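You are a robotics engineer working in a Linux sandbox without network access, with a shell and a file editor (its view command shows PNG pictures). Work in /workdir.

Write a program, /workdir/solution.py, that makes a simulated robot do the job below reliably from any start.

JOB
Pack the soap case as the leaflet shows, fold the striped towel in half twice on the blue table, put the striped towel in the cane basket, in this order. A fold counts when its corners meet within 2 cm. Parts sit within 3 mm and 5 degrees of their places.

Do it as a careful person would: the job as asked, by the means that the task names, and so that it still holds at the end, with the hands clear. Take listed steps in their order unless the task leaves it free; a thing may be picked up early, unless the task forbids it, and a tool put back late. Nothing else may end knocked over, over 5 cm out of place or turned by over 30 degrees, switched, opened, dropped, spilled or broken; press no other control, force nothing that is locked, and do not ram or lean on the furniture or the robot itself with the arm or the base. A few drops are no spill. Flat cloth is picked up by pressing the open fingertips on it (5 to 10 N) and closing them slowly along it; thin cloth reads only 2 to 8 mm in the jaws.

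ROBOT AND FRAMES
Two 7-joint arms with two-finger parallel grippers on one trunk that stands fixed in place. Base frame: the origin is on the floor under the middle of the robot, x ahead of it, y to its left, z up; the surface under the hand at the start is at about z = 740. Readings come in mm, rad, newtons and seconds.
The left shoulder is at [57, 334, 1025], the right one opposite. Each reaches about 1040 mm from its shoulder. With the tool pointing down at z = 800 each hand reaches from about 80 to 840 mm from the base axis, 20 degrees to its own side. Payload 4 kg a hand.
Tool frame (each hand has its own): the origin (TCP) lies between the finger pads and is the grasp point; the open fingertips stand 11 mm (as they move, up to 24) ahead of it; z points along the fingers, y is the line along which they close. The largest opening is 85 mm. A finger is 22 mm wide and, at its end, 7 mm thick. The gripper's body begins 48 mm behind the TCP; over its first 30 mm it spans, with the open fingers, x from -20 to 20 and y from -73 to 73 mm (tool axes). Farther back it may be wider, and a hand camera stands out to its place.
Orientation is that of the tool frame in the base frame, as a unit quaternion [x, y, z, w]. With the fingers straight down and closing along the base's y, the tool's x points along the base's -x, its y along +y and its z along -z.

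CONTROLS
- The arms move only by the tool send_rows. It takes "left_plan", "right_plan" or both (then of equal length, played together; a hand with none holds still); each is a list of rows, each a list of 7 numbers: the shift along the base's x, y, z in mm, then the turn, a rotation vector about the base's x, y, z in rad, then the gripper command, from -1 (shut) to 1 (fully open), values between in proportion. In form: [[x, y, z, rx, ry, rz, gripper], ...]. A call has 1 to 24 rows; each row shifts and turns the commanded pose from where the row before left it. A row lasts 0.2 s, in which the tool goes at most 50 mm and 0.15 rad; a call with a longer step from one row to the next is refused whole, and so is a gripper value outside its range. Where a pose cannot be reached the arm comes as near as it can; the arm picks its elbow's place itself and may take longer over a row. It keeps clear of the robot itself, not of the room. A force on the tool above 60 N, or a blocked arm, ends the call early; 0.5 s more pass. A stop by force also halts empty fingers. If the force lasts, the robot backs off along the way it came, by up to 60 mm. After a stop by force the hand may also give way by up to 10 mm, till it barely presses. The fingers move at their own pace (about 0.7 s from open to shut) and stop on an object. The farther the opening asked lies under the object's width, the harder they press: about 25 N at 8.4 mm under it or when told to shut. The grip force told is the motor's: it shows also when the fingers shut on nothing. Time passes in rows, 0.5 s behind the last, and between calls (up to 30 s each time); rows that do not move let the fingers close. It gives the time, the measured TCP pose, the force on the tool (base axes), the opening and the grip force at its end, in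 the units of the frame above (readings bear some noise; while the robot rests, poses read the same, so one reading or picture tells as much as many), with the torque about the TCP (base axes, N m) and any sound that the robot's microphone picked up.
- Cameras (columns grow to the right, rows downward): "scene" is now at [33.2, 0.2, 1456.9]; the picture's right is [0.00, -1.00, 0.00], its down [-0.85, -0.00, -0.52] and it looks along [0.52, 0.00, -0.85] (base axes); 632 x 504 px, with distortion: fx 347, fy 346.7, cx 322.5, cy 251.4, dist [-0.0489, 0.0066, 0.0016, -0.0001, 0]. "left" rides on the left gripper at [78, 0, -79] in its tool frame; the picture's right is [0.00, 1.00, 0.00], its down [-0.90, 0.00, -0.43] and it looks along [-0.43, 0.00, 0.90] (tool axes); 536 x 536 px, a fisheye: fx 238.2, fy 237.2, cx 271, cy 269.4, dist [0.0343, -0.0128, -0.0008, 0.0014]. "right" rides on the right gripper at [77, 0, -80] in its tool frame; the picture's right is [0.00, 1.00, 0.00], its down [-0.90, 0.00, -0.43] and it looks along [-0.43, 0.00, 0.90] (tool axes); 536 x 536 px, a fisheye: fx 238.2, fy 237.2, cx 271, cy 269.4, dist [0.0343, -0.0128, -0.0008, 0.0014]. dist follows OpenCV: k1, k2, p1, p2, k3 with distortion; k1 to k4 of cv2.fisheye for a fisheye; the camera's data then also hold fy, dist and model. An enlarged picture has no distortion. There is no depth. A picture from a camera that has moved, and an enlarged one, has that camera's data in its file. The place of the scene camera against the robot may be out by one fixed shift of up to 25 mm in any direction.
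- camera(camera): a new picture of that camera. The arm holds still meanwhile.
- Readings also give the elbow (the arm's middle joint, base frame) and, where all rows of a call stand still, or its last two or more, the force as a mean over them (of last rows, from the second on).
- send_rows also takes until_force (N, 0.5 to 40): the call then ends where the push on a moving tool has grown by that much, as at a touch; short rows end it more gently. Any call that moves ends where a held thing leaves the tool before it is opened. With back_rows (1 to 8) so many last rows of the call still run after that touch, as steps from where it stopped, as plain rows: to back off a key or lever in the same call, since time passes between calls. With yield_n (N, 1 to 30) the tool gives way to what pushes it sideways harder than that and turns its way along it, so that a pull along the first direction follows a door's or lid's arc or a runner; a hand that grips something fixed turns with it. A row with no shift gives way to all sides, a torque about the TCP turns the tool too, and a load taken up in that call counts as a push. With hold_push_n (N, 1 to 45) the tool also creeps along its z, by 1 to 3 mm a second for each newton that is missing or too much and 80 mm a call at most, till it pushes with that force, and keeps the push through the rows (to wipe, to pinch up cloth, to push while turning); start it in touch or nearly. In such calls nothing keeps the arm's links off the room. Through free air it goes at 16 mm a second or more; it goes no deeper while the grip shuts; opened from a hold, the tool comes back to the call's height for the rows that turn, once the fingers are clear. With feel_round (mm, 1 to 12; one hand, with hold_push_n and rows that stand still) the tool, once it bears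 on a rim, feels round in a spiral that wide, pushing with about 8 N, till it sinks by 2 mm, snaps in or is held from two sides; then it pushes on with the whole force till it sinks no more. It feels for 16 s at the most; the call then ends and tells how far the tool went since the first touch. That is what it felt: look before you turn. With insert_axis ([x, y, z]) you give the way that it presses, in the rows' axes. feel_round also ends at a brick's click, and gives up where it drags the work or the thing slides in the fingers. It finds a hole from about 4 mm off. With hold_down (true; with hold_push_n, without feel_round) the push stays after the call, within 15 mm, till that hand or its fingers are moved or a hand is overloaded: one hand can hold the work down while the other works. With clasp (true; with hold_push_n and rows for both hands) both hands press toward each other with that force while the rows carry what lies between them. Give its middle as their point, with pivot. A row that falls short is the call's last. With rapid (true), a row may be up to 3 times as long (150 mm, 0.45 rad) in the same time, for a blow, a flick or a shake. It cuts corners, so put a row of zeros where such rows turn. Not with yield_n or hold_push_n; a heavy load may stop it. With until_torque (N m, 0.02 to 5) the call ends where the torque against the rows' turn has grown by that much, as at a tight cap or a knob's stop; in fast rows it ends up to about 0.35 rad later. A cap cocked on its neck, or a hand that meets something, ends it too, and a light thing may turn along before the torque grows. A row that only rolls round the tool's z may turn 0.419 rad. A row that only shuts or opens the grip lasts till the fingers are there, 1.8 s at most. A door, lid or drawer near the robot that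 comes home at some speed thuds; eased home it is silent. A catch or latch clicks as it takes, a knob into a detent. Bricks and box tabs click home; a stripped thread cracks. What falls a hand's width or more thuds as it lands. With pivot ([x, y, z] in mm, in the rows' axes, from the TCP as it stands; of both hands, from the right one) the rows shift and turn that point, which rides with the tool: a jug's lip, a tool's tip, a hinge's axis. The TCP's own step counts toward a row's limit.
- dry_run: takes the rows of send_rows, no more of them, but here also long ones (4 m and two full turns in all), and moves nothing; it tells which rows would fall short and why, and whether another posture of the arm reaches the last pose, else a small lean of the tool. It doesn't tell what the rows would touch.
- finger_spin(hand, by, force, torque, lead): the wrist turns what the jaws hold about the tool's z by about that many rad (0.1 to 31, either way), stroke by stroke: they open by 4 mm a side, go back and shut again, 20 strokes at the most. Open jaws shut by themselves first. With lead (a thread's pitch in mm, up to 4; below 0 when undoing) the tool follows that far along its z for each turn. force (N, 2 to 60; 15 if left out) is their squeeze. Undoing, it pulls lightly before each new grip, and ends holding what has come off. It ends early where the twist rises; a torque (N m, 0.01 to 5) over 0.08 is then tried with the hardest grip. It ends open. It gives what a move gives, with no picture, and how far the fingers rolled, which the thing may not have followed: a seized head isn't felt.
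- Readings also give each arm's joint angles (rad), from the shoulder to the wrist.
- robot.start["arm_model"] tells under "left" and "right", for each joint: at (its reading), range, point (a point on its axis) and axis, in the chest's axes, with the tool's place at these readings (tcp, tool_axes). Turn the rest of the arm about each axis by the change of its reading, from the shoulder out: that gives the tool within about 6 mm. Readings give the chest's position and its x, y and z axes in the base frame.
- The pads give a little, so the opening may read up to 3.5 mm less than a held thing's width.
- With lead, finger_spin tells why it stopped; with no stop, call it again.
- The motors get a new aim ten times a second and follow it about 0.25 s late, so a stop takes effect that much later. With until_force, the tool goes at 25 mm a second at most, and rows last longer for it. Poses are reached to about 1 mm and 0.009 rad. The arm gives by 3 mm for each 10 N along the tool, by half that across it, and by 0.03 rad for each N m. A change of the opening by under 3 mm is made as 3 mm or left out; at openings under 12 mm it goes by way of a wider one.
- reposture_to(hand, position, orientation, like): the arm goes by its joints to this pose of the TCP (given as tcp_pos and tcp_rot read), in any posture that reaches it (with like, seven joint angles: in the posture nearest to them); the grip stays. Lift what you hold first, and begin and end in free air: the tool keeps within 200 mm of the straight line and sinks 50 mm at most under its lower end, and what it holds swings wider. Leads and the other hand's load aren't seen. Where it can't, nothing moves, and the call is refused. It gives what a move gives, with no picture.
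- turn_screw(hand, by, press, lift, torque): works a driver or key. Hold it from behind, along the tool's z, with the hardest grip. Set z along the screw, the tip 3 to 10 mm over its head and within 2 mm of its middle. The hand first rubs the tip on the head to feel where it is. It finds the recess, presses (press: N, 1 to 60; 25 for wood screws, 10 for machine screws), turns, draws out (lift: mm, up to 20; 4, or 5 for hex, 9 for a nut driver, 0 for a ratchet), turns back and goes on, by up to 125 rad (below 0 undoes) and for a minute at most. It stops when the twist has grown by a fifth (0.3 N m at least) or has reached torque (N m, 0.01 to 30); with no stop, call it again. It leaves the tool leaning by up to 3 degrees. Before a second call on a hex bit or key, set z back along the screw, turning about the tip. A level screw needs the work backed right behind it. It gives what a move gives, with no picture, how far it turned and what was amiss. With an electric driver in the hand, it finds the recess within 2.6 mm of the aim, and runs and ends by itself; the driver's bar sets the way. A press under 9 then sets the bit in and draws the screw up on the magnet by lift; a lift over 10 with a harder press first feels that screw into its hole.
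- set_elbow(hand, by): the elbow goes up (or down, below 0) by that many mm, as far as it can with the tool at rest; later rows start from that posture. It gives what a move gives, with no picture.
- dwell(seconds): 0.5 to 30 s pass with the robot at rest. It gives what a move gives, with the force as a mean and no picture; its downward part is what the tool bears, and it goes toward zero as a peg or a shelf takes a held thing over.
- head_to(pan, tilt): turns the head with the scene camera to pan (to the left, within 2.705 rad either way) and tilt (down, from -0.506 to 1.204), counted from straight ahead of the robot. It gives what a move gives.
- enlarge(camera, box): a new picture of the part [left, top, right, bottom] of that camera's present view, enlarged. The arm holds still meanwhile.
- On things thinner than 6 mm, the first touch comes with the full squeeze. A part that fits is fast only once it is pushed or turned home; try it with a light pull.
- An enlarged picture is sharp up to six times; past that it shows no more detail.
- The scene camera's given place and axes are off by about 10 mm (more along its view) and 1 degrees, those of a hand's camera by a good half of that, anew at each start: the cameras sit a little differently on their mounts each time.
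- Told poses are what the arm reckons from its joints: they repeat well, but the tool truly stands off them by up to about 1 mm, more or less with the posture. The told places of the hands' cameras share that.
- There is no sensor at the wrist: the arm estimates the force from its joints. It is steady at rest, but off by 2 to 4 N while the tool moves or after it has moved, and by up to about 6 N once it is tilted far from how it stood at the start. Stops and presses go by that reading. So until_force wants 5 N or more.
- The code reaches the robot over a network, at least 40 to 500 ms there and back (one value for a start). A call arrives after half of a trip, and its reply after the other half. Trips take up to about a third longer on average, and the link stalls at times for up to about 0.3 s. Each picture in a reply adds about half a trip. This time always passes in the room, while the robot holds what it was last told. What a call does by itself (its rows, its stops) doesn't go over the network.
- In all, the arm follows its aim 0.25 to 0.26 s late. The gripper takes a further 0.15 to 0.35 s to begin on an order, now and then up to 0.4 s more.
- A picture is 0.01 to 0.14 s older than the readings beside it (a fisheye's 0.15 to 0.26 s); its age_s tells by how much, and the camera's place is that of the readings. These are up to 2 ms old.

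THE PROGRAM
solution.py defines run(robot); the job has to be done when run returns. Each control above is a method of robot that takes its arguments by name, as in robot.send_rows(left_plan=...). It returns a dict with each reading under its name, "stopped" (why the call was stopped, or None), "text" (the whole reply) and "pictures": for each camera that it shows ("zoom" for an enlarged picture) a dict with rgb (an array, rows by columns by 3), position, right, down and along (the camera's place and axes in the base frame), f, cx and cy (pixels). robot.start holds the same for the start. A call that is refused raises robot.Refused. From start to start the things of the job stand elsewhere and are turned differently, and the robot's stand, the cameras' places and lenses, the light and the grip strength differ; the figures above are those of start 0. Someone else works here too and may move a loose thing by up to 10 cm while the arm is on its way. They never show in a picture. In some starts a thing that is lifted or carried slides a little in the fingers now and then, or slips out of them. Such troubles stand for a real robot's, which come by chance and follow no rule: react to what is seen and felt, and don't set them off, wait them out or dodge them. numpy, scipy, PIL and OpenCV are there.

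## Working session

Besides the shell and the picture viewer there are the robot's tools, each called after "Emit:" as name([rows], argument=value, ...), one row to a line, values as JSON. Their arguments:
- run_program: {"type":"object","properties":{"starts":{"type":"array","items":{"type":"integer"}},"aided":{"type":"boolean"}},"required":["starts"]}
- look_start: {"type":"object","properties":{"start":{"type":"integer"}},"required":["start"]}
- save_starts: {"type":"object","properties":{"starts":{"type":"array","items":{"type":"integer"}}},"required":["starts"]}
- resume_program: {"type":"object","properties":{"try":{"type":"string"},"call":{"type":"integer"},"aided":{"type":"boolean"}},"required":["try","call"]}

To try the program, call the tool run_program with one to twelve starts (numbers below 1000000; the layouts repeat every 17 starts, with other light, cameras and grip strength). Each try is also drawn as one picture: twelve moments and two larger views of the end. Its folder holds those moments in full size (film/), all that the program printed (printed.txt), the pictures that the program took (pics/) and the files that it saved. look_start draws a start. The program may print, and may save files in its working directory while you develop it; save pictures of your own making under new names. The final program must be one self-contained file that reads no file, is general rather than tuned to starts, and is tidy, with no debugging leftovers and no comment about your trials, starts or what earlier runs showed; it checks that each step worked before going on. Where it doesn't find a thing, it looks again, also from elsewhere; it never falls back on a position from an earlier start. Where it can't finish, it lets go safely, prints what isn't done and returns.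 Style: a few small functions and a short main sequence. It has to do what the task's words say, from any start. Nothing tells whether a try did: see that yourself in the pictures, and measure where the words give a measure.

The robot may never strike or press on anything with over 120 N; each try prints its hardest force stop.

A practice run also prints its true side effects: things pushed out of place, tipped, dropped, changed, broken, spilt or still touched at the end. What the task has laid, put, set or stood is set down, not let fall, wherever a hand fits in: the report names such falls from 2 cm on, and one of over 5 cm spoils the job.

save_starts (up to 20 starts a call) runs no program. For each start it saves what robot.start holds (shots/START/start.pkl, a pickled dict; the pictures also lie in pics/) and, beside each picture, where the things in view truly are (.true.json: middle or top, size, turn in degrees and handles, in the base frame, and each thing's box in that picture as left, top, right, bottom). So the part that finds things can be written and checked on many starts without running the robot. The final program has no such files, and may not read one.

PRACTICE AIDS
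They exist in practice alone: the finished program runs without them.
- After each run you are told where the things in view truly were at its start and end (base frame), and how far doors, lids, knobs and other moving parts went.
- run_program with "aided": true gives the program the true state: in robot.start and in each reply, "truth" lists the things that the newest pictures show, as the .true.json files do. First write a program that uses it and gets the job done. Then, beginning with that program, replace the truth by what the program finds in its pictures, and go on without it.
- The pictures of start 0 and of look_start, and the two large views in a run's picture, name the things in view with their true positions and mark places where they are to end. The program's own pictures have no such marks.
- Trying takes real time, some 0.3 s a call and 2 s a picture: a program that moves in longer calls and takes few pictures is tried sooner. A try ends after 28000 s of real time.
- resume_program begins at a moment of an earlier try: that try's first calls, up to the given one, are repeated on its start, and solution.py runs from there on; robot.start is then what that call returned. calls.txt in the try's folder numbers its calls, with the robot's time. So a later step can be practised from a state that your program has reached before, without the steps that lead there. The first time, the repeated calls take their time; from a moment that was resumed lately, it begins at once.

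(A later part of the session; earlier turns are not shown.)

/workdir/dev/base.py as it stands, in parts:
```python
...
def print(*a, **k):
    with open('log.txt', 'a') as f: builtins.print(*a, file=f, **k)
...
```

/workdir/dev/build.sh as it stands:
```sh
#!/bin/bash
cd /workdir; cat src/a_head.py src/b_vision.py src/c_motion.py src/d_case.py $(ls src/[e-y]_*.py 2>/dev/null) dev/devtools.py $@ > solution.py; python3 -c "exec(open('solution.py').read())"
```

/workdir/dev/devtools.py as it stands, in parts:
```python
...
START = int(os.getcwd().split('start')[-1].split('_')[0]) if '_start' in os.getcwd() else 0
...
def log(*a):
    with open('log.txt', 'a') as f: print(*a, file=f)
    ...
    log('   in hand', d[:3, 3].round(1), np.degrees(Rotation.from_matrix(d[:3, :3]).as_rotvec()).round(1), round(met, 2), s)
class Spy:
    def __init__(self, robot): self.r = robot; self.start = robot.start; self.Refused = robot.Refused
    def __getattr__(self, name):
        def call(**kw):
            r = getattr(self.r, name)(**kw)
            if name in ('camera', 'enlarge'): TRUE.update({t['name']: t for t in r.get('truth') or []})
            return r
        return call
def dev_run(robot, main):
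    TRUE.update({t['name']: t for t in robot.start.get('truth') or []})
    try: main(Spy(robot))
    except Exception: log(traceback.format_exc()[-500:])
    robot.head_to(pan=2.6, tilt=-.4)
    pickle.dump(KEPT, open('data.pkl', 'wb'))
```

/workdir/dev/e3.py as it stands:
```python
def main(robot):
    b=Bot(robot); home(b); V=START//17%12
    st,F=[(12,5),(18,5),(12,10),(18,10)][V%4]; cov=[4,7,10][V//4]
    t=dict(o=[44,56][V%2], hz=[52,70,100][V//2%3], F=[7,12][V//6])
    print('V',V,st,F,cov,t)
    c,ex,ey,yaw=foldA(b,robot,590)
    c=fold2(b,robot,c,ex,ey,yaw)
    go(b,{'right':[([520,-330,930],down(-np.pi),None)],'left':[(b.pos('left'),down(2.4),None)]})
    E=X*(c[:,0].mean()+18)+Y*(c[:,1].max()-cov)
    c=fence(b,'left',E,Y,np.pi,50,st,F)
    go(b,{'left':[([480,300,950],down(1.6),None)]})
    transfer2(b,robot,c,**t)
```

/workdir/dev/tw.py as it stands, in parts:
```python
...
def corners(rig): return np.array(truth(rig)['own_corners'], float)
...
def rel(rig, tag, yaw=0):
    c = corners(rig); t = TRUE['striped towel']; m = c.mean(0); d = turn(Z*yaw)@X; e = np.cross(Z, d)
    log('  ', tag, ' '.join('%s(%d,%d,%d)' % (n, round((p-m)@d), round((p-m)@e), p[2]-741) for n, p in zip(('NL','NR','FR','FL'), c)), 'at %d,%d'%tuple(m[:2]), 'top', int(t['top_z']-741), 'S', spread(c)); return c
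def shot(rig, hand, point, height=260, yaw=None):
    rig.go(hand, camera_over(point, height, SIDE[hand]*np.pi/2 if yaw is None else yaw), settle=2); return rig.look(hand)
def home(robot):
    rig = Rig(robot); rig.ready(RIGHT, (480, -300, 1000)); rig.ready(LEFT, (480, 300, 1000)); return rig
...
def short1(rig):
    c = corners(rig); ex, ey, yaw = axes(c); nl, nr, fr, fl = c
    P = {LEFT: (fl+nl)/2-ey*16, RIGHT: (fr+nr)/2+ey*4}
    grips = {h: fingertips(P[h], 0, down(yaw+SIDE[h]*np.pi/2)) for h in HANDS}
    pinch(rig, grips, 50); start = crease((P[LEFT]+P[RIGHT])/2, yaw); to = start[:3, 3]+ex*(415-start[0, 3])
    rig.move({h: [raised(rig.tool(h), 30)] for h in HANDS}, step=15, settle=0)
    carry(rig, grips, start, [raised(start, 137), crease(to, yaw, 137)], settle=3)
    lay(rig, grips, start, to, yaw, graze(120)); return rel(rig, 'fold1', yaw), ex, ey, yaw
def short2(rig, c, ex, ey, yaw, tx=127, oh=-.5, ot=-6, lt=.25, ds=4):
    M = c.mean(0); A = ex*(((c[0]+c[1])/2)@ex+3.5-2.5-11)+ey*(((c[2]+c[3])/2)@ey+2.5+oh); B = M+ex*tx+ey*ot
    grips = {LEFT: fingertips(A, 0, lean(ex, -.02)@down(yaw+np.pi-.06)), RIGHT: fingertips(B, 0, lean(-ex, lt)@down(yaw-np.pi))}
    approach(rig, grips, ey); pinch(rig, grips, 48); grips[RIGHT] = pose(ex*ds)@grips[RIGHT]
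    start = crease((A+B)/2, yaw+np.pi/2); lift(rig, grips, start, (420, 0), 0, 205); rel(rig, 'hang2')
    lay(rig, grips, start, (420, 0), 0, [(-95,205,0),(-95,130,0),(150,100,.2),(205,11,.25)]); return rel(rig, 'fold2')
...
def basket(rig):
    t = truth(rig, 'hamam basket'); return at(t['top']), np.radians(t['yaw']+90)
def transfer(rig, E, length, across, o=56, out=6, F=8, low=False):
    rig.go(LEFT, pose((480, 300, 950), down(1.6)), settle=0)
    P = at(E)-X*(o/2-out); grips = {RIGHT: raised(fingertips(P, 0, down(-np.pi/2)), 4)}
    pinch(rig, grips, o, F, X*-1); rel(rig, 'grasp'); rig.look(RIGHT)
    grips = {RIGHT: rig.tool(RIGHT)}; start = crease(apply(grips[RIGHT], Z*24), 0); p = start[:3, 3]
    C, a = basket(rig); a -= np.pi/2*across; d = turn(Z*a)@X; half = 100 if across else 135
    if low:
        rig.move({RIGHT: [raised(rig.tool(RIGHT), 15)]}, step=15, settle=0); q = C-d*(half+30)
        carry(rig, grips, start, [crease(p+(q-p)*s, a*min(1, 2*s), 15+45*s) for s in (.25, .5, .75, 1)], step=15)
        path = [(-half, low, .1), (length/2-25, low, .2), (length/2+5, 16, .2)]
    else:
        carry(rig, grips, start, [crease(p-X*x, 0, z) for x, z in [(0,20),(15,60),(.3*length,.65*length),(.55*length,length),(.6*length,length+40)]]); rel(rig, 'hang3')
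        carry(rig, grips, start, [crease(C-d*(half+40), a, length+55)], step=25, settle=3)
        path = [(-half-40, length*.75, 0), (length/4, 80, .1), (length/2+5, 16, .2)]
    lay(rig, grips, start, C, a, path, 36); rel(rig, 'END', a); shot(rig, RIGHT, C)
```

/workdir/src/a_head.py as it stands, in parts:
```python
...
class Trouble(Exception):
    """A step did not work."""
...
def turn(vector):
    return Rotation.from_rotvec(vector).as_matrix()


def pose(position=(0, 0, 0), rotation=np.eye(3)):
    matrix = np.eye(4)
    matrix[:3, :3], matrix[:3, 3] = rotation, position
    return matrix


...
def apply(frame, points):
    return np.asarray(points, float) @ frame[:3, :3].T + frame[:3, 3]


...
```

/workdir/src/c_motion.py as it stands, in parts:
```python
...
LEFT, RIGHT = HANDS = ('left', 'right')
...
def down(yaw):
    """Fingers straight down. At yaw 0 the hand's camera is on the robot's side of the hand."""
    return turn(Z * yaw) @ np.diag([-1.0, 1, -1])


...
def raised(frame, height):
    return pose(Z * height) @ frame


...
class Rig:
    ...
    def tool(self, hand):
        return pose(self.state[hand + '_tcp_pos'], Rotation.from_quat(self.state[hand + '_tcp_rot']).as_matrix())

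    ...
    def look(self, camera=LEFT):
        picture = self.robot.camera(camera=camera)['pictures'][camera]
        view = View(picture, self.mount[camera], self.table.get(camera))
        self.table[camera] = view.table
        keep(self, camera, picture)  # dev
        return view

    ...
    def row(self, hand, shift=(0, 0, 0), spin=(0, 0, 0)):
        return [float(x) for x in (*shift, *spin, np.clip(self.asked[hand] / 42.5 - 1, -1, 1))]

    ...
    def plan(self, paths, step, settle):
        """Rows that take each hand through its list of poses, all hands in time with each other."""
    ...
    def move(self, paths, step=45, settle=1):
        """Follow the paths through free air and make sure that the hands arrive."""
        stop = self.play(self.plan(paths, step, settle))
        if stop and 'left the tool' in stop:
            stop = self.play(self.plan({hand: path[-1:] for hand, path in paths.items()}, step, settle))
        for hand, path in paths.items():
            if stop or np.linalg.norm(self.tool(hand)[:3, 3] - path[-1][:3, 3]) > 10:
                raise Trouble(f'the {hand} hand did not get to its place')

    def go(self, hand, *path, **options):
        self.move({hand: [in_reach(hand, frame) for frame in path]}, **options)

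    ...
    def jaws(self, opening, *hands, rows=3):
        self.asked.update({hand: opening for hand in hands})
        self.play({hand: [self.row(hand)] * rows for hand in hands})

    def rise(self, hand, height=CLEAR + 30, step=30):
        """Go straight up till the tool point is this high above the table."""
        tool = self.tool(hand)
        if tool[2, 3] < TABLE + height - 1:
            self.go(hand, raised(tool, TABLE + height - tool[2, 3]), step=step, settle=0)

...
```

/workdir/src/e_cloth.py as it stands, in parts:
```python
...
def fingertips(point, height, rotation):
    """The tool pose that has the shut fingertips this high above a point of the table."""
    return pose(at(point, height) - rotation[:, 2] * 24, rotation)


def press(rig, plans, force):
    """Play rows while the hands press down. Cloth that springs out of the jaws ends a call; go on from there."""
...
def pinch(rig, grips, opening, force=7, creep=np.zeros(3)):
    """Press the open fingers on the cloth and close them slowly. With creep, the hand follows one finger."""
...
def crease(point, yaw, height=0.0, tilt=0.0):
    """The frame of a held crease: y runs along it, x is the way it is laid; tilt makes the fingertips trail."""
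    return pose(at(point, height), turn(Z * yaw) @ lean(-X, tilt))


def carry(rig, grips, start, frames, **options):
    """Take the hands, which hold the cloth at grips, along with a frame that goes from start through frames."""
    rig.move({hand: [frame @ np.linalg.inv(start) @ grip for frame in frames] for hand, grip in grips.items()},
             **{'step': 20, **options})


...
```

View /workdir/runs/038_start1004/film.png

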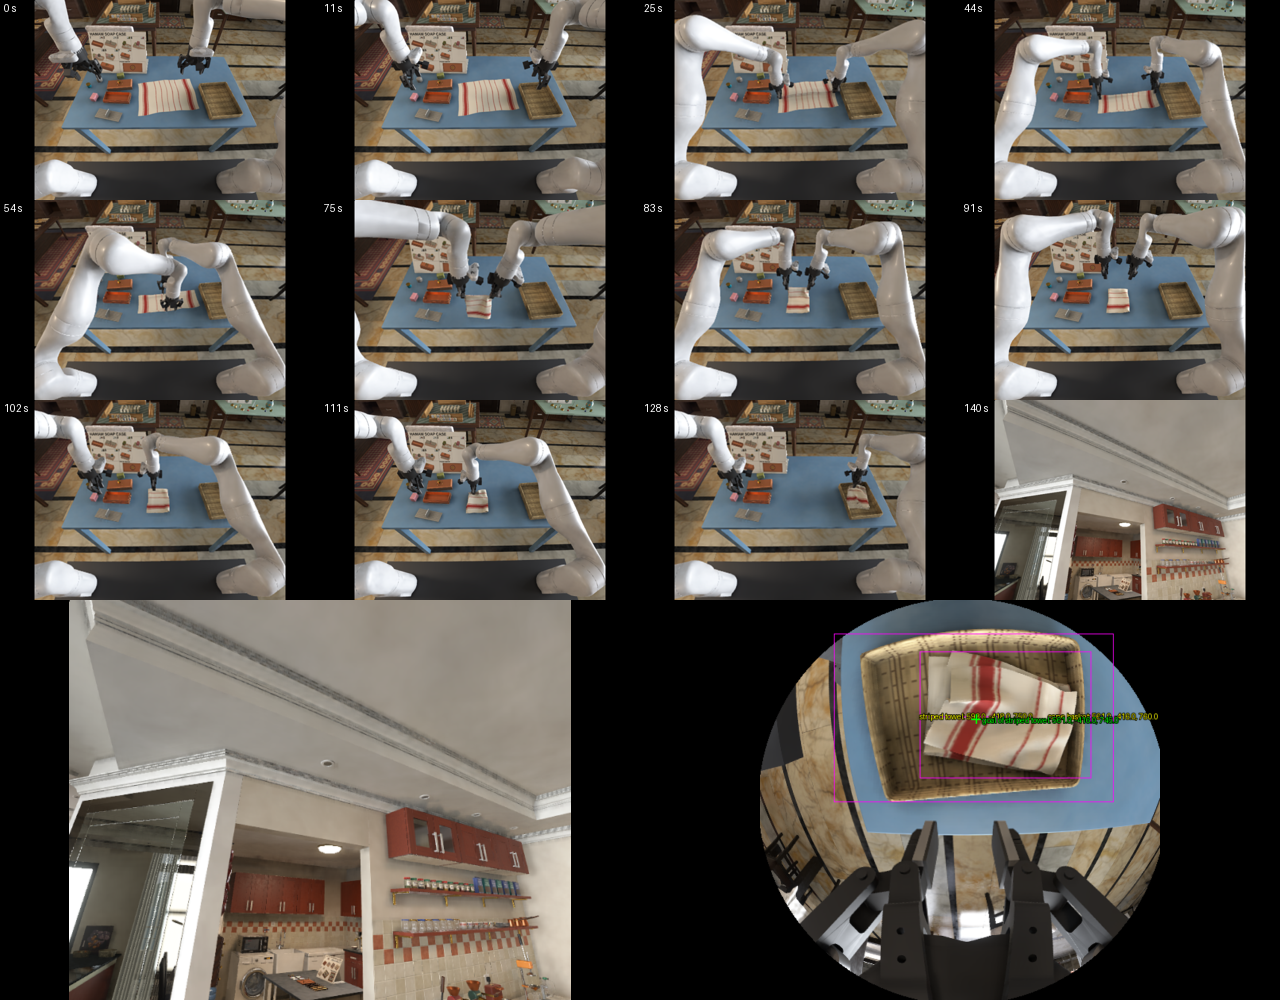

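```bash
cd /workdir; for d in runs/031_* runs/032_* runs/033_*; do echo "== $d"; grep -v "fold1\|^ *File" $d/log.txt | cut -c1-125 | tail -n 5; done 2>/dev/null | head -n 150
```

```text
== runs/031_start220
hang 64.7  | l z969.1 o2.4 g23.7 | r z969.2 o3.1 g23.5
   hang2 NL(7,7,21) NR(-6,6,37) FR(-3,-5,21) FL(3,-8,21) at 419,60 top 224 S 23
   force [-0.1, -2.4, -0.5] [-0.5, 1.9, 0.9]
   laid NL(-1,8,0) NR(7,5,4) FR(-4,-3,3) FL(-2,-10,2) at 450,56 top 28 S 18
end 72.4  | l z774.1 o2.4 g23.9 | r z775.4 o3.1 g24.0
== runs/031_start237
hang 59.9  | l z969.8 o2.0 g36.2 | r z968.2 o2.7 g35.9
   hang2 NL(14,4,18) NR(-12,-6,26) FR(-10,-2,19) FL(8,4,22) at 415,46 top 227 S 29
   force [0.6, -5.8, -0.7] [0.1, 4.1, -0.4]
   laid NL(-1,1,0) NR(2,-1,5) FR(-3,1,3) FL(2,0,2) at 448,51 top 32 S 6
end 67.1  | l z774.3 o2.0 g35.5 | r z774.8 o2.7 g36.0
== runs/031_start254
hang 68.1  | l z968.4 o2.0 g27.5 | r z968.9 o3.2 g27.5
   hang2 NL(9,9,20) NR(-9,-5,25) FR(-7,0,21) FL(7,-3,20) at 416,55 top 222 S 23
   force [-2.5, -2.4, 0.8] [-1.0, 1.1, 0.1]
   laid NL(0,11,0) NR(0,-7,5) FR(0,1,3) FL(0,-5,2) at 447,54 top 31 S 19
end 75.2  | l z774.5 o2.0 g28.2 | r z775.6 o3.2 g27.3
== runs/031_start271
hang 67.1  | l z969.9 o2.9 g5.9 | r z969.9 o3.2 g34.2
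   hang2 NL(8,6,19) NR(-11,-3,28) FR(-2,-3,20) FL(5,0,22) at 417,51 top 224 S 23
   force [0.3, -5.3, -0.1] [0.6, 4.5, -1.4]
   laid NL(-2,4,0) NR(2,-2,5) FR(-2,1,3) FL(1,-3,2) at 447,49 top 30 S 9
end 74.2  | l z774.1 o2.6 g5.5 | r z776.3 o3.2 g33.8
== runs/031_start288
hang 60.7  | l z969.0 o2.2 g33.6 | r z969.1 o2.2 g34.3
   hang2 NL(20,-22,13) NR(-22,13,38) FR(-16,5,22) FL(18,4,27) at 428,29 top 227 S 59
   force [0.0, -5.5, 0.7] [0.7, 5.2, 1.8]
   laid NL(2,-40,0) NR(3,26,1) FR(-9,21,0) FL(4,-7,0) at 457,18 top 34 S 66
end 67.9  | l z774.9 o2.2 g34.0 | r z776.8 o2.2 g33.5
== runs/031_start305
hang 71.4  | l z970.1 o1.9 g29.9 | r z968.6 o2.7 g29.8
   hang2 NL(8,2,19) NR(-18,-6,27) FR(4,0,23) FL(7,4,23) at 419,49 top 226 S 28
   force [1.9, -10.9, 1.0] [0.7, 8.8, -1.1]
   laid NL(0,2,0) NR(0,-4,5) FR(0,2,3) FL(2,0,2) at 448,51 top 32 S 9
end 78.9  | l z775.4 o1.9 g30.3 | r z775.8 o3.2 g30.2
== runs/031_start322
hang 72.9  | l z969.3 o2.4 g24.9 | r z969.8 o3.1 g25.2
   hang2 NL(6,10,22) NR(-6,-5,28) FR(-2,-2,22) FL(4,-3,22) at 421,56 top 224 S 20
   force [-2.0, -4.6, -2.0] [2.4, 4.4, 0.6]
   laid NL(2,12,0) NR(0,-7,5) FR(-2,-1,3) FL(0,-3,2) at 448,54 top 29 S 20
end 80.9  | l z774.7 o2.0 g24.4 | r z776.2 o3.7 g24.6
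== runs/031_start339
hang 63.1  | l z969.7 o2.0 g43.4 | r z969.2 o2.7 g44.1
   hang2 NL(9,12,22) NR(-12,-5,28) FR(0,-5,22) FL(4,-3,22) at 419,56 top 223 S 28
   force [-0.9, -5.7, -1.4] [0.3, 3.2, 2.2]
   laid NL(1,15,0) NR(-1,-8,5) FR(-1,-3,3) FL(0,-3,2) at 449,57 top 30 S 24
end 71.5  | l z775.6 o2.0 g43.8 | r z775.5 o2.7 g43.5
== runs/031_start356
hang 75.9  | l z969.4 o2.4 g25.3 | r z968.5 o2.8 g25.5
   hang2 NL(8,8,21) NR(-7,-5,27) FR(-4,0,23) FL(4,-2,21) at 418,57 top 223 S 21
   force [1.9, -5.3, 0.8] [1.0, 4.3, 0.5]
   laid NL(1,10,0) NR(0,-6,5) FR(0,0,3) FL(0,-4,2) at 448,57 top 30 S 18
end 83.9  | l z775.4 o2.4 g25.9 | r z774.8 o3.2 g25.8
== runs/031_start373
hang 61.4  | l z970.3 o2.4 g25.0 | r z969.9 o3.2 g25.0
   hang2 NL(7,8,22) NR(-10,-4,27) FR(-2,-4,23) FL(5,-2,23) at 420,54 top 225 S 21
   force [-0.2, -5.4, -1.5] [-0.8, 5.2, -1.8]
   laid NL(2,10,0) NR(-1,-6,5) FR(-1,-2,3) FL(1,-2,2) at 447,52 top 30 S 17
end 69.5  | l z775.1 o2.4 g24.4 | r z775.3 o3.2 g24.5
== runs/031_start390
hang 72.5  | l z969.9 o2.0 g42.7 | r z969.4 o4.1 g7.9
   hang2 NL(9,12,22) NR(-7,-8,27) FR(-5,-4,22) FL(3,0,22) at 420,57 top 223 S 26
   force [-3.4, -2.2, 1.5] [1.1, 5.0, 0.4]
   laid NL(2,13,0) NR(0,-10,5) FR(-1,-4,3) FL(0,0,2) at 447,58 top 30 S 24
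end 79.6  | l z774.9 o2.0 g42.8 | r z774.9 o4.1 g8.9
== runs/031_start407
hang 60.7  | l z970.0 o2.4 g9.7 | r z968.0 o2.8 g43.2
   hang2 NL(9,9,20) NR(-8,-9,26) FR(-7,-3,22) FL(7,2,23) at 417,53 top 223 S 25
   force [0.0, -7.7, -0.2] [3.4, 6.4, 2.6]
   laid NL(0,10,0) NR(-2,-11,5) FR(0,-1,3) FL(1,2,2) at 448,54 top 30 S 22
end 67.8  | l z775.3 o2.4 g9.4 | r z775.2 o2.8 g42.6
== runs/032_start424
hang 52.3  | l z969.6 o2.2 g32.8 | r z969.6 o2.2 g32.7
   hang2 NL(10,-3,22) NR(-14,-8,24) FR(-3,8,22) FL(8,4,22) at 421,39 top 225 S 25
   force [-0.2, -4.0, 0.2] [0.2, 2.7, -0.2]
   laid NL(8,-8,0) NR(-6,2,4) FR(-4,14,0) FL(2,-8,1) at 449,36 top 32 S 24
   free NL(8,-7,0) NR(-6,2,5) FR(-4,13,0) FL(2,-8,1) at 448,36 top 35 S 23
== runs/032_start441
hang 72.1  | l z970.7 o2.4 g23.8 | r z968.7 o3.2 g23.7
   hang2 NL(9,10,23) NR(-5,-7,27) FR(-3,-3,24) FL(-1,-1,23) at 419,59 top 224 S 22
   force [-0.4, -5.6, -2.7] [0.0, 5.1, -1.1]
   laid NL(2,13,0) NR(-2,-9,5) FR(0,-3,3) FL(0,-1,2) at 449,59 top 30 S 23
   free NL(1,13,0) NR(-1,-9,5) FR(-1,-3,3) FL(0,-1,2) at 449,59 top 27 S 23
== runs/032_start458
hang 65.7  | l z969.3 o2.0 g42.3 | r z968.3 o3.2 g42.8
   hang2 NL(9,11,22) NR(-16,-5,28) FR(1,-3,22) FL(7,-3,21) at 420,55 top 223 S 30
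   force [-1.6, -3.6, -1.5] [-0.3, 3.3, 1.9]
   laid NL(2,14,0) NR(-1,-8,5) FR(-1,-2,3) FL(0,-4,2) at 450,57 top 30 S 23
   free NL(2,13,0) NR(0,-8,5) FR(-2,-2,3) FL(0,-4,2) at 449,56 top 29 S 22
== runs/032_start475
hang 66.9  | l z969.3 o2.4 g20.6 | r z969.9 o2.1 g20.9
   hang2 NL(12,-9,21) NR(-18,-14,24) FR(-2,11,23) FL(8,13,22) at 421,33 top 226 S 38
   force [-2.1, -4.4, 1.5] [0.8, 3.2, 0.5]
   laid NL(10,-21,0) NR(-8,1,2) FR(-4,17,0) FL(2,2,0) at 454,28 top 35 S 40
   free NL(10,-21,0) NR(-8,1,2) FR(-4,17,0) FL(2,2,0) at 454,29 top 36 S 40
== runs/032_start492
hang 59.3  | l z969.8 o2.0 g35.1 | r z969.8 o2.0 g34.8
   hang2 NL(12,-14,23) NR(-14,-2,30) FR(-8,12,23) FL(10,4,24) at 423,37 top 228 S 34
   force [-1.8, -5.5, -0.7] [-0.1, 4.1, -0.2]
   laid NL(12,-18,0) NR(-7,-6,2) FR(-8,24,0) FL(2,0,0) at 452,36 top 37 S 47
   free NL(12,-18,0) NR(-6,-6,3) FR(-8,25,0) FL(2,-1,0) at 452,37 top 32 S 48
== runs/032_start509
hang 66.6  | l z969.0 o2.0 g39.0 | r z969.2 o2.0 g41.2
   hang2 NL(24,-19,20) NR(-14,3,38) FR(-16,12,22) FL(6,4,23) at 425,37 top 229 S 50
   force [-0.4, -5.8, 0.5] [1.7, 4.2, -1.4]
   laid NL(6,-18,0) NR(4,10,2) FR(-8,20,0) FL(0,-12,1) at 459,37 top 34 S 40
   free NL(6,-18,0) NR(4,10,2) FR(-8,20,0) FL(0,-12,1) at 458,37 top 38 S 40
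== runs/032_start526
hang 55.0  | l z969.1 o1.6 g23.7 | r z968.7 o3.1 g23.9
   hang2 NL(15,22,21) NR(-11,-14,15) FR(-12,-24,6) FL(8,18,28) at 414,45 top 221 S 55
   force [0.2, -3.9, -0.3] [0.5, 2.9, 0.5]
   laid NL(8,22,0) NR(-7,-14,1) FR(-13,-22,0) FL(13,16,2) at 443,48 top 29 S 49
   free NL(8,22,0) NR(-7,-14,1) FR(-13,-22,0) FL(13,16,2) at 444,48 top 18 S 49
== runs/032_start543
hang 70.4  | l z970.3 o2.4 g21.7 | r z969.0 o3.2 g21.2
   hang2 NL(10,-6,14) NR(-5,11,42) FR(-8,-3,23) FL(3,-3,22) at 423,59 top 223 S 36
   force [1.6, -6.4, 2.1] [-2.2, 8.7, 1.5]
   laid NL(-9,-3,0) NR(13,10,3) FR(-2,-4,3) FL(-2,-3,2) at 449,56 top 31 S 26
   free NL(-9,-4,0) NR(12,10,3) FR(-2,-4,3) FL(-2,-2,2) at 448,55 top 26 S 25
== runs/032_start560
hang 79.0  | l z970.2 o2.0 g34.7 | r z968.6 o3.2 g35.1
   hang2 NL(9,6,22) NR(-9,-4,28) FR(-6,0,23) FL(6,0,22) at 417,51 top 226 S 21
   force [-0.8, -6.6, -0.3] [0.8, 6.4, 0.1]
   laid NL(2,7,0) NR(-1,-5,5) FR(-1,1,3) FL(0,-4,2) at 449,55 top 31 S 13
   free NL(2,6,0) NR(-1,-4,5) FR(0,2,3) FL(0,-4,2) at 449,56 top 22 S 12
== runs/032_start577
hang 71.1  | l z970.9 o2.3 g27.7 | r z969.9 o3.1 g27.7
   hang2 NL(9,13,23) NR(-7,-9,27) FR(-4,-4,24) FL(1,-1,23) at 420,58 top 224 S 27
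   force [1.3, -11.8, -2.4] [-1.3, 7.4, -1.2]
   laid NL(1,13,0) NR(-1,-10,5) FR(0,-2,3) FL(0,-1,2) at 450,60 top 29 S 24
   free NL(1,13,0) NR(-1,-10,5) FR(0,-3,3) FL(0,-1,2) at 450,59 top 27 S 24
== runs/032_start594
   hang2 NL(7,9,20) NR(-9,-9,25) FR(-3,-2,23) FL(4,3,23) at 422,56 top 223 S 25
   force [-1.2, -6.8, -0.5] [-1.9, 5.9, -0.2]
STOP stopped in row 8 (left hand): the held thing left the tool; the commanded pose is now the 
   laid NL(2,-24,0) NR(2,26,0) FR(-4,16,0) FL(-1,-18,0) at 421,-37 top 26 S 50
   free NL(2,-25,0) NR(2,26,0) FR(-4,16,0) FL(0,-18,0) at 421,-37 top 26 S 51
== runs/032_start611
hang 67.5  | l z969.3 o1.9 g28.5 | r z966.7 o1.9 g29.3
   hang2 NL(11,15,23) NR(-9,-7,26) FR(-7,-4,20) FL(4,-5,22) at 421,66 top 224 S 30
   force [-2.4, -1.3, 0.8] [2.2, 1.2, -2.3]
   laid NL(2,14,0) NR(0,-6,4) FR(-3,-2,2) FL(1,-6,1) at 449,67 top 28 S 21
   free NL(2,14,0) NR(0,-6,4) FR(-3,-2,2) FL(1,-6,1) at 449,67 top 28 S 21
== runs/033_start424
   fenced NL(2,13,0) NR(-1,-7,5) FR(-1,-1,3) FL(-1,-5,2) at 451,69 top 29 S 21
pinch 97.3  | r z768.4 o5.0 g3.5
firm 98.9  | r z768.5 o3.6 g32.6
   grasp NL(2,16,0) NR(0,-10,6) FR(-2,-4,4) FL(0,-1,2) at 449,63 top 29 S 27
   SHORT drag right 26 [ 579.7 -490.6  804.7] [-0.361, 0.808, -0.098, 1.47, 0.091, 0.86, 0.218]
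```

```bash
cd /workdir && grep -n -i -A14 "fence" dev/e3.py | cut -c1-230 | head -n 50; for d in runs/033_*; do echo "== $d"; grep "free\|fenced\|END\|grasp" $d/log.txt | cut -c1-100; done | head -n 50
```

```text
10:    c=fence(b,'left',E,Y,np.pi,50,st,F)
11-    go(b,{'left':[([480,300,950],down(1.6),None)]})
12-    transfer2(b,robot,c,**t)
== runs/033_start424
   free NL(1,12,0) NR(0,-8,5) FR(-1,0,3) FL(0,-4,2) at 448,56 top 30 S 21
   fenced NL(2,13,0) NR(-1,-7,5) FR(-1,-1,3) FL(-1,-5,2) at 451,69 top 29 S 21
   grasp NL(2,16,0) NR(0,-10,6) FR(-2,-4,4) FL(0,-1,2) at 449,63 top 29 S 27
== runs/033_start441
   free NL(21,40,53) NR(-13,-36,0) FR(-1,-13,29) FL(-6,10,39) at 473,31 top 58 S 99
   fenced NL(22,40,41) NR(-10,-38,0) FR(-6,-13,35) FL(-7,11,26) at 465,40 top 51 S 94
   grasp NL(21,45,45) NR(-10,-40,0) FR(-5,-15,34) FL(-7,10,27) at 466,39 top 51 S 101
   END NL(22,44,44) NR(-10,-40,0) FR(-5,-14,34) FL(-6,10,27) at 466,39 top 51 S 99
== runs/033_start458
   free NL(1,13,0) NR(0,-8,5) FR(-2,-2,3) FL(1,-2,2) at 447,56 top 27 S 22
   fenced NL(1,12,0) NR(0,-8,4) FR(-2,-3,2) FL(2,-2,2) at 451,65 top 27 S 20
   grasp NL(0,13,0) NR(4,-10,5) FR(-4,-3,2) FL(0,-1,2) at 453,67 top 34 S 24
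   END NL(85,91,0) NR(-52,-106,6) FR(-107,-67,5) FL(73,81,2) at 550,-302 top 70 S 249
== runs/033_start475
   free NL(2,15,0) NR(0,-9,4) FR(-2,-4,2) FL(1,-2,2) at 450,67 top 26 S 24
   fenced NL(2,14,0) NR(-1,-7,4) FR(-3,-4,2) FL(2,-2,2) at 455,75 top 26 S 22
   grasp NL(2,15,0) NR(0,-9,5) FR(-3,-5,3) FL(2,-2,1) at 455,74 top 40 S 25
   END NL(44,94,0) NR(-48,-104,7) FR(-52,-82,5) FL(56,90,0) at 514,-336 top 50 S 220
== runs/033_start492
   free NL(2,14,0) NR(0,-8,5) FR(-1,-3,3) FL(0,-2,2) at 447,60 top 28 S 23
   fenced NL(2,14,0) NR(-1,-8,5) FR(-2,-2,3) FL(0,-2,2) at 450,70 top 27 S 23
   grasp NL(2,18,0) NR(0,-12,5) FR(-3,-7,3) FL(0,2,2) at 448,67 top 30 S 30
   END NL(90,107,0) NR(-85,-80,7) FR(-80,-126,5) FL(75,99,2) at 553,-348 top 46 S 288
== runs/033_start509
   free NL(2,16,0) NR(0,-8,4) FR(-2,-4,2) FL(-1,-5,1) at 449,55 top 26 S 24
   fenced NL(3,15,0) NR(1,-6,4) FR(-2,-4,2) FL(-1,-5,1) at 452,66 top 24 S 21
   grasp NL(0,14,0) NR(6,-3,5) FR(-4,-6,3) FL(-2,-6,1) at 450,61 top 33 S 21
   END NL(-6,-2,5) NR(12,31,5) FR(1,-13,8) FL(-6,-16,7) at 480,-433 top 52 S 50
== runs/033_start526
   free NL(1,11,0) NR(-1,-7,5) FR(0,0,3) FL(-1,-4,2) at 448,55 top 30 S 19
   fenced NL(2,12,0) NR(0,-6,5) FR(0,-2,3) FL(0,-4,2) at 451,63 top 30 S 19
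   grasp NL(1,12,0) NR(0,-7,5) FR(0,-1,3) FL(0,-4,2) at 452,63 top 31 S 20
== runs/033_start543
   free NL(2,8,0) NR(-2,-6,5) FR(0,2,3) FL(0,-4,2) at 448,56 top 21 S 14
   fenced NL(2,7,0) NR(-1,-4,4) FR(0,1,3) FL(0,-3,1) at 451,66 top 21 S 12
   grasp NL(2,8,0) NR(0,-4,5) FR(0,0,3) FL(0,-4,1) at 454,73 top 32 S 13
== runs/033_start560
   free NL(1,14,0) NR(0,-8,5) FR(0,0,2) FL(0,-6,1) at 447,53 top 32 S 23
   fenced NL(1,13,0) NR(-1,-8,5) FR(0,0,2) FL(-1,-6,1) at 449,63 top 31 S 22
   grasp NL(1,14,0) NR(0,-8,5) FR(0,0,2) FL(-1,-5,1) at 451,62 top 34 S 23
   END NL(98,86,0) NR(-92,-87,7) FR(-90,-76,5) FL(82,76,2) at 557,-328 top 47 S 257
== runs/033_start577
   free NL(-2,41,37) NR(1,-64,37) FR(3,1,61) FL(-3,21,49) at 482,64 top 61 S 105
   fenced NL(-12,37,19) NR(11,-71,31) FR(0,12,46) FL(1,21,33) at 479,86 top 46 S 111
   grasp NL(-10,36,19) NR(19,-75,38) FR(-5,17,44) FL(-3,23,32) at 482,86 top 44 S 116
   END NL(14,32,25) NR(-16,-96,37) FR(-2,32,36) FL(5,32,23) at 526,-359 top 48 S 132
== runs/033_start594
   free NL(0,14,0) NR(0,-8,5) FR(0,-4,3) FL(0,-2,2) at 450,61 top 26 S 23
   fenced NL(1,13,0) NR(0,-8,4) FR(-2,-4,2) FL(1,-2,2) at 455,70 top 27 S 21
```

```bash
cd /workdir && cat dev/dat.py; ls runs/038_start1004/pics runs/038_start901/pics
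```

```text
import sys,glob,pickle; sys.path.insert(0,'/workdir/dev')
import numpy as np, cv2
def data(pat='034'):
    for d in sorted(glob.glob(f'/workdir/runs/{pat}_start*')):
        yield int(d.split('start')[1]), pickle.load(open(d+'/data.pkl','rb'))
def tr(s,name): return s['truth'].get(name) if isinstance(s['truth'],dict) else next((t for t in s['truth'] or [] if t['name']==name),None)
def sheet(ims,cols,out='/workdir/my/a.png'):
    h=max(i.shape[0] for i in ims); w=max(i.shape[1] for i in ims)
    ims=[np.pad(i if i.ndim==3 else np.dstack([i]*3),((0,h-i.shape[0]),(0,w-i.shape[1]),(0,0))) for i in ims]
    ims+=[ims[0]*0]*(-len(ims)%cols)
    cv2.imwrite(out,np.vstack([np.hstack(ims[i:i+cols]) for i in range(0,len(ims),cols)])[...,::-1].astype(np.uint8))
runs/038_start1004/pics:
000_left.json
000_left.png
000_right.json
000_right.png
000_scene.json
000_scene.png
004_scene.json
004_scene.png
021_scene.json
021_scene.png
033_scene.json
033_scene.png
040_scene.json
040_scene.png
042_left.json
042_left.png
051_scene.json
051_scene.png
052_right.json
052_right.png
053_scene.json
053_scene.png
055_scene.json
055_scene.png
061_scene.json
061_scene.png
063_right.json
063_right.png

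runs/038_start901/pics:
000_left.json
000_left.png
000_right.json
000_right.png
000_scene.json
000_scene.png
004_scene.json
004_scene.png
016_scene.json
016_scene.png
```

```bash
cd /workdir && grep -n -A14 "def fence" dev/*.py | cut -c1-200 | head -n 22; python3 - <<'E'
import cv2, numpy as np
a=[cv2.imread(f'/workdir/runs/038_start1004/pics/{n}.png') for n in ('042_left','052_right')]
cv2.imwrite('/workdir/my/a.png', np.hstack([cv2.resize(x[60:440,80:460],(640,640),interpolation=cv2.INTER_CUBIC) for x in a]))
E
```

```text
dev/base.py:374:def fence(b, h, E, d, yaw, o=50, stroke=15, F=7):
dev/base.py-375-    """outer finger's face stays at E; the inner finger moves by stroke along d"""
dev/base.py-376-    R={h:down(yaw)}; hover(b,{h:at(E,0)-d*o/2},R,o,z=756)
dev/base.py-377-    press(b,[h],[[0]*6+[op(o)]]*9,F); n=int(np.ceil(stroke/4))
dev/base.py-378-    press(b,[h],[(d*stroke/n/2).tolist()+[0,0,0,op(x)] for x in np.linspace(o,o-stroke,n+1)[1:]]+[[0]*6+[op(o-stroke)]]*3,F)
dev/base.py-379-    b.grip[h]=op(o-stroke); b.r.camera(camera=h)
dev/base.py-380-    go(b,{h:[(b.pos(h)+Z*15,None,None),(b.pos(h)+Z*90,None,None)]},step=15); c=rel(b,'fenced'); b.r.camera(camera=h); return c
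dev/base.py-381-def basket(b):
dev/base.py-382-    t=truth(b,'hamam basket') or next(t for t in b.r.start['truth'] if t['name']=='hamam basket')
dev/base.py-383-    return at(t['top'],0), np.radians(t['yaw']+90)
dev/base.py-384-def transfer2(b, robot, c, o=50, out=5, F=8, hz=60, along=95, sl=1):
dev/base.py-385-    h='right'; m=c.mean(0); E=m+X*along-Y*128; R={h:down(-np.pi)}
dev/base.py-386-    hover(b,{h:at(E,0)+Y*(o/2-out)},R,o,z=762); robot.camera(camera=h); pinch2(b,[h],o,F,Y*sl); firm(b,[h]); rel(b,'grasp'); robot.camera(camera=h)
dev/base.py-387-    C,a=basket(b); d=-rz(a)@Y; Q=rz(a)@R[h]; p=b.pos(h)
dev/base.py-388-    go2(b,{h:[(p+Z*20-Y*10,None,None),(tipto(C-d*150,740+hz,Q,24),Q,None),(tipto(C+d*40,740+hz,Q,24),Q,None),(tipto(C+d*72,757,Q,24),Q,None)]},'drag',step=15)
```

View /workdir/my/a.png

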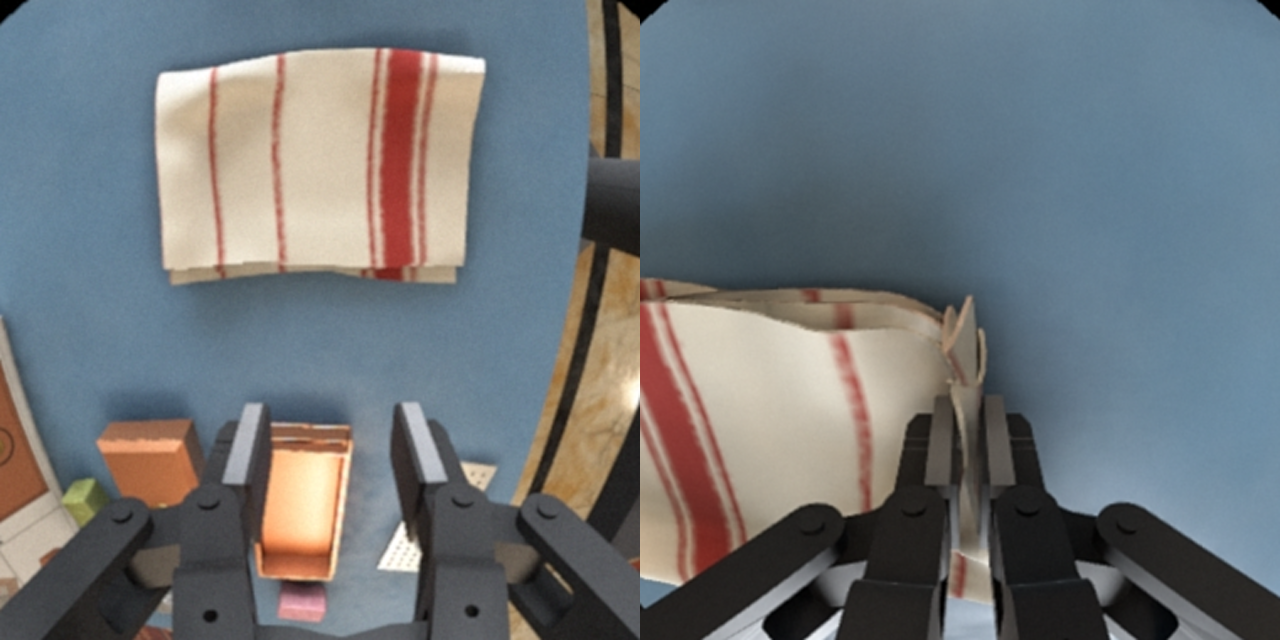

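```bash
cd /workdir && python3 - <<'E'
import re
p='src/c_motion.py'; s=open(p).read()
s=s.replace("""> 10:
                raise Trouble(f'the {hand} hand did not get""","""> 10:
                why(self, paths)  # dev
                raise Trouble(f'the {hand} hand did not get""")
open(p,'w').write(s)
p='dev/devtools.py'; s=open(p).read()
s=s.replace("class Spy:","""def why(rig, paths):
    rows = rig.plan({h: p[-1:] for h, p in paths.items()}, 45, 0)
    log('  WHY', rig.robot.dry_run(**{h + '_plan': r[:24] for h, r in rows.items()})['text'][:330].replace('\\n', ' '))
    for h in paths: log('     ', h, np.round(rig.state[h + '_tcp_pos']), paths[h][-1][:3, 3].round(), np.round(rig.state[h + '_joint angles'], 2))
class Spy:""").replace("log(traceback.format_exc()[-500:])","log(' '.join(re.findall(r', in (\\w+)', traceback.format_exc())), traceback.format_exc()[-90:].split('\\n')[-2])")
open(p,'w').write(s)
E
cat >> dev/tw.py <<'E'
def push(rig, E, z, by):
    rig.asked[RIGHT] = 16; R = down(-np.pi/2); f = lambda y, h: fingertips(E+Y*(y-11), h, R)
    rig.go(RIGHT, f(-12, 90), f(-12, z), settle=2); rig.go(RIGHT, f(by, z), step=4); rig.go(RIGHT, f(-5, z+3), f(-5, 90), step=20); return rel(rig, 'pushed')
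def tube(rig, E, by, o=50, F=6, up=3):
    g = {RIGHT: raised(fingertips(E+Y*(o/2-5), 0, down(-np.pi)), 6)}; pinch(rig, g, o, F, Y); rel(rig, 'tube'); t = rig.tool(RIGHT)
    rig.move({RIGHT: [raised(t, up+3), pose(Y*by+Z*(up+3))@t]}, step=4); rel(rig, 'shifted'); rig.jaws(34, RIGHT, rows=4); rig.rise(RIGHT); return rel(rig, 'free')
def ends(rig, c, o, F, side, inset=8):
    rig.go(LEFT, pose((480, 300, 950), down(1.6)), settle=0)
    P = c.mean(0)+X*(inset+o/2)-Y*side; grips = {RIGHT: raised(fingertips(P, 0, down(-np.pi/2)), 4)}
    pinch(rig, grips, o, F, X); rel(rig, 'grasp'); rig.look(RIGHT)
    grips = {RIGHT: rig.tool(RIGHT)}; start = crease(apply(grips[RIGHT], Z*24), np.pi); p = start[:3, 3]; L = 200-o-inset+10
    C, a = basket(rig); d = turn(Z*a)@X
    carry(rig, grips, start, [crease(p+X*x, np.pi, z) for x, z in [(0,20),(15,60),(.3*L,.75*L),(.6*L,L+20),(.6*L,L+90)]]); rel(rig, 'hang3'); rig.look('scene')
    if corners(rig)[:, 2].min() < 790: return
    Q = C+np.cross(Z, d)*(69-side)
    carry(rig, grips, start, [crease(Q+d*125, a+np.pi, L+80)], step=25, settle=3)
    carry(rig, grips, start, [crease(Q+d*x, a+np.pi, z) for x, z in [(125, L+30), (95, L-5), (60, L-35), (-25, 30), (-45, 14)]]); rel(rig, 'laid', a); rig.look(RIGHT)
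    press(rig, {RIGHT: [rig.row(RIGHT)]*5}, F); rows = []; last = 8
    for w in np.linspace(16, o, 9):
        rig.asked[RIGHT] = w; rows.append(rig.row(RIGHT, -d*(w-last)/2)); last = w
    press(rig, {RIGHT: rows+[rig.row(RIGHT)]*2}, F); rig.rise(RIGHT); rel(rig, 'END', a); shot(rig, RIGHT, C)
E
sed -i 's/(length\/2+5, 16, .2)/(length\/2-12, 16, .2)/g' dev/tw.py
cat > dev/m2.py <<'E'
def main(robot):
    rig = home(robot); V = START//17 % 12; log('V', V)
    c = short2(rig, *short1(rig)); rig.go(LEFT, pose((480, 300, 950), down(1.6)), settle=0); E = c.mean(0)+X*30-Y*133
    if V < 4: c = push(rig, E, [9, 14][V % 2], [12, 18][V//2])
    else: c = tube(rig, E+X*[0, 30][V % 2], [0, 6][V//2 % 2], F=[5, 7][V//8])
    shot(rig, RIGHT, c.mean(0)+X*90-Y*60)
    if V % 3 == 2: transfer(rig, c.mean(0)+X*190-Y*66, 200, False, low=[70, 95][V % 2])
    else: ends(rig, c, [84, 68][V % 3], [15, 11][V//6], [30, 55][V//3 % 2])
def run(robot): dev_run(robot, main)
E
dev/build.sh dev/tw.py dev/m2.py; python3 -c "
for V,l in enumerate([0,7,11,1,3,0,5,8,6,11,1,10]): print(1020+V*17+l, end=', ')"
```

```text
1020, 1044, 1065, 1072, 1091, 1105, 1127, 1147, 1162, 1184, 1191, 1217, 
```

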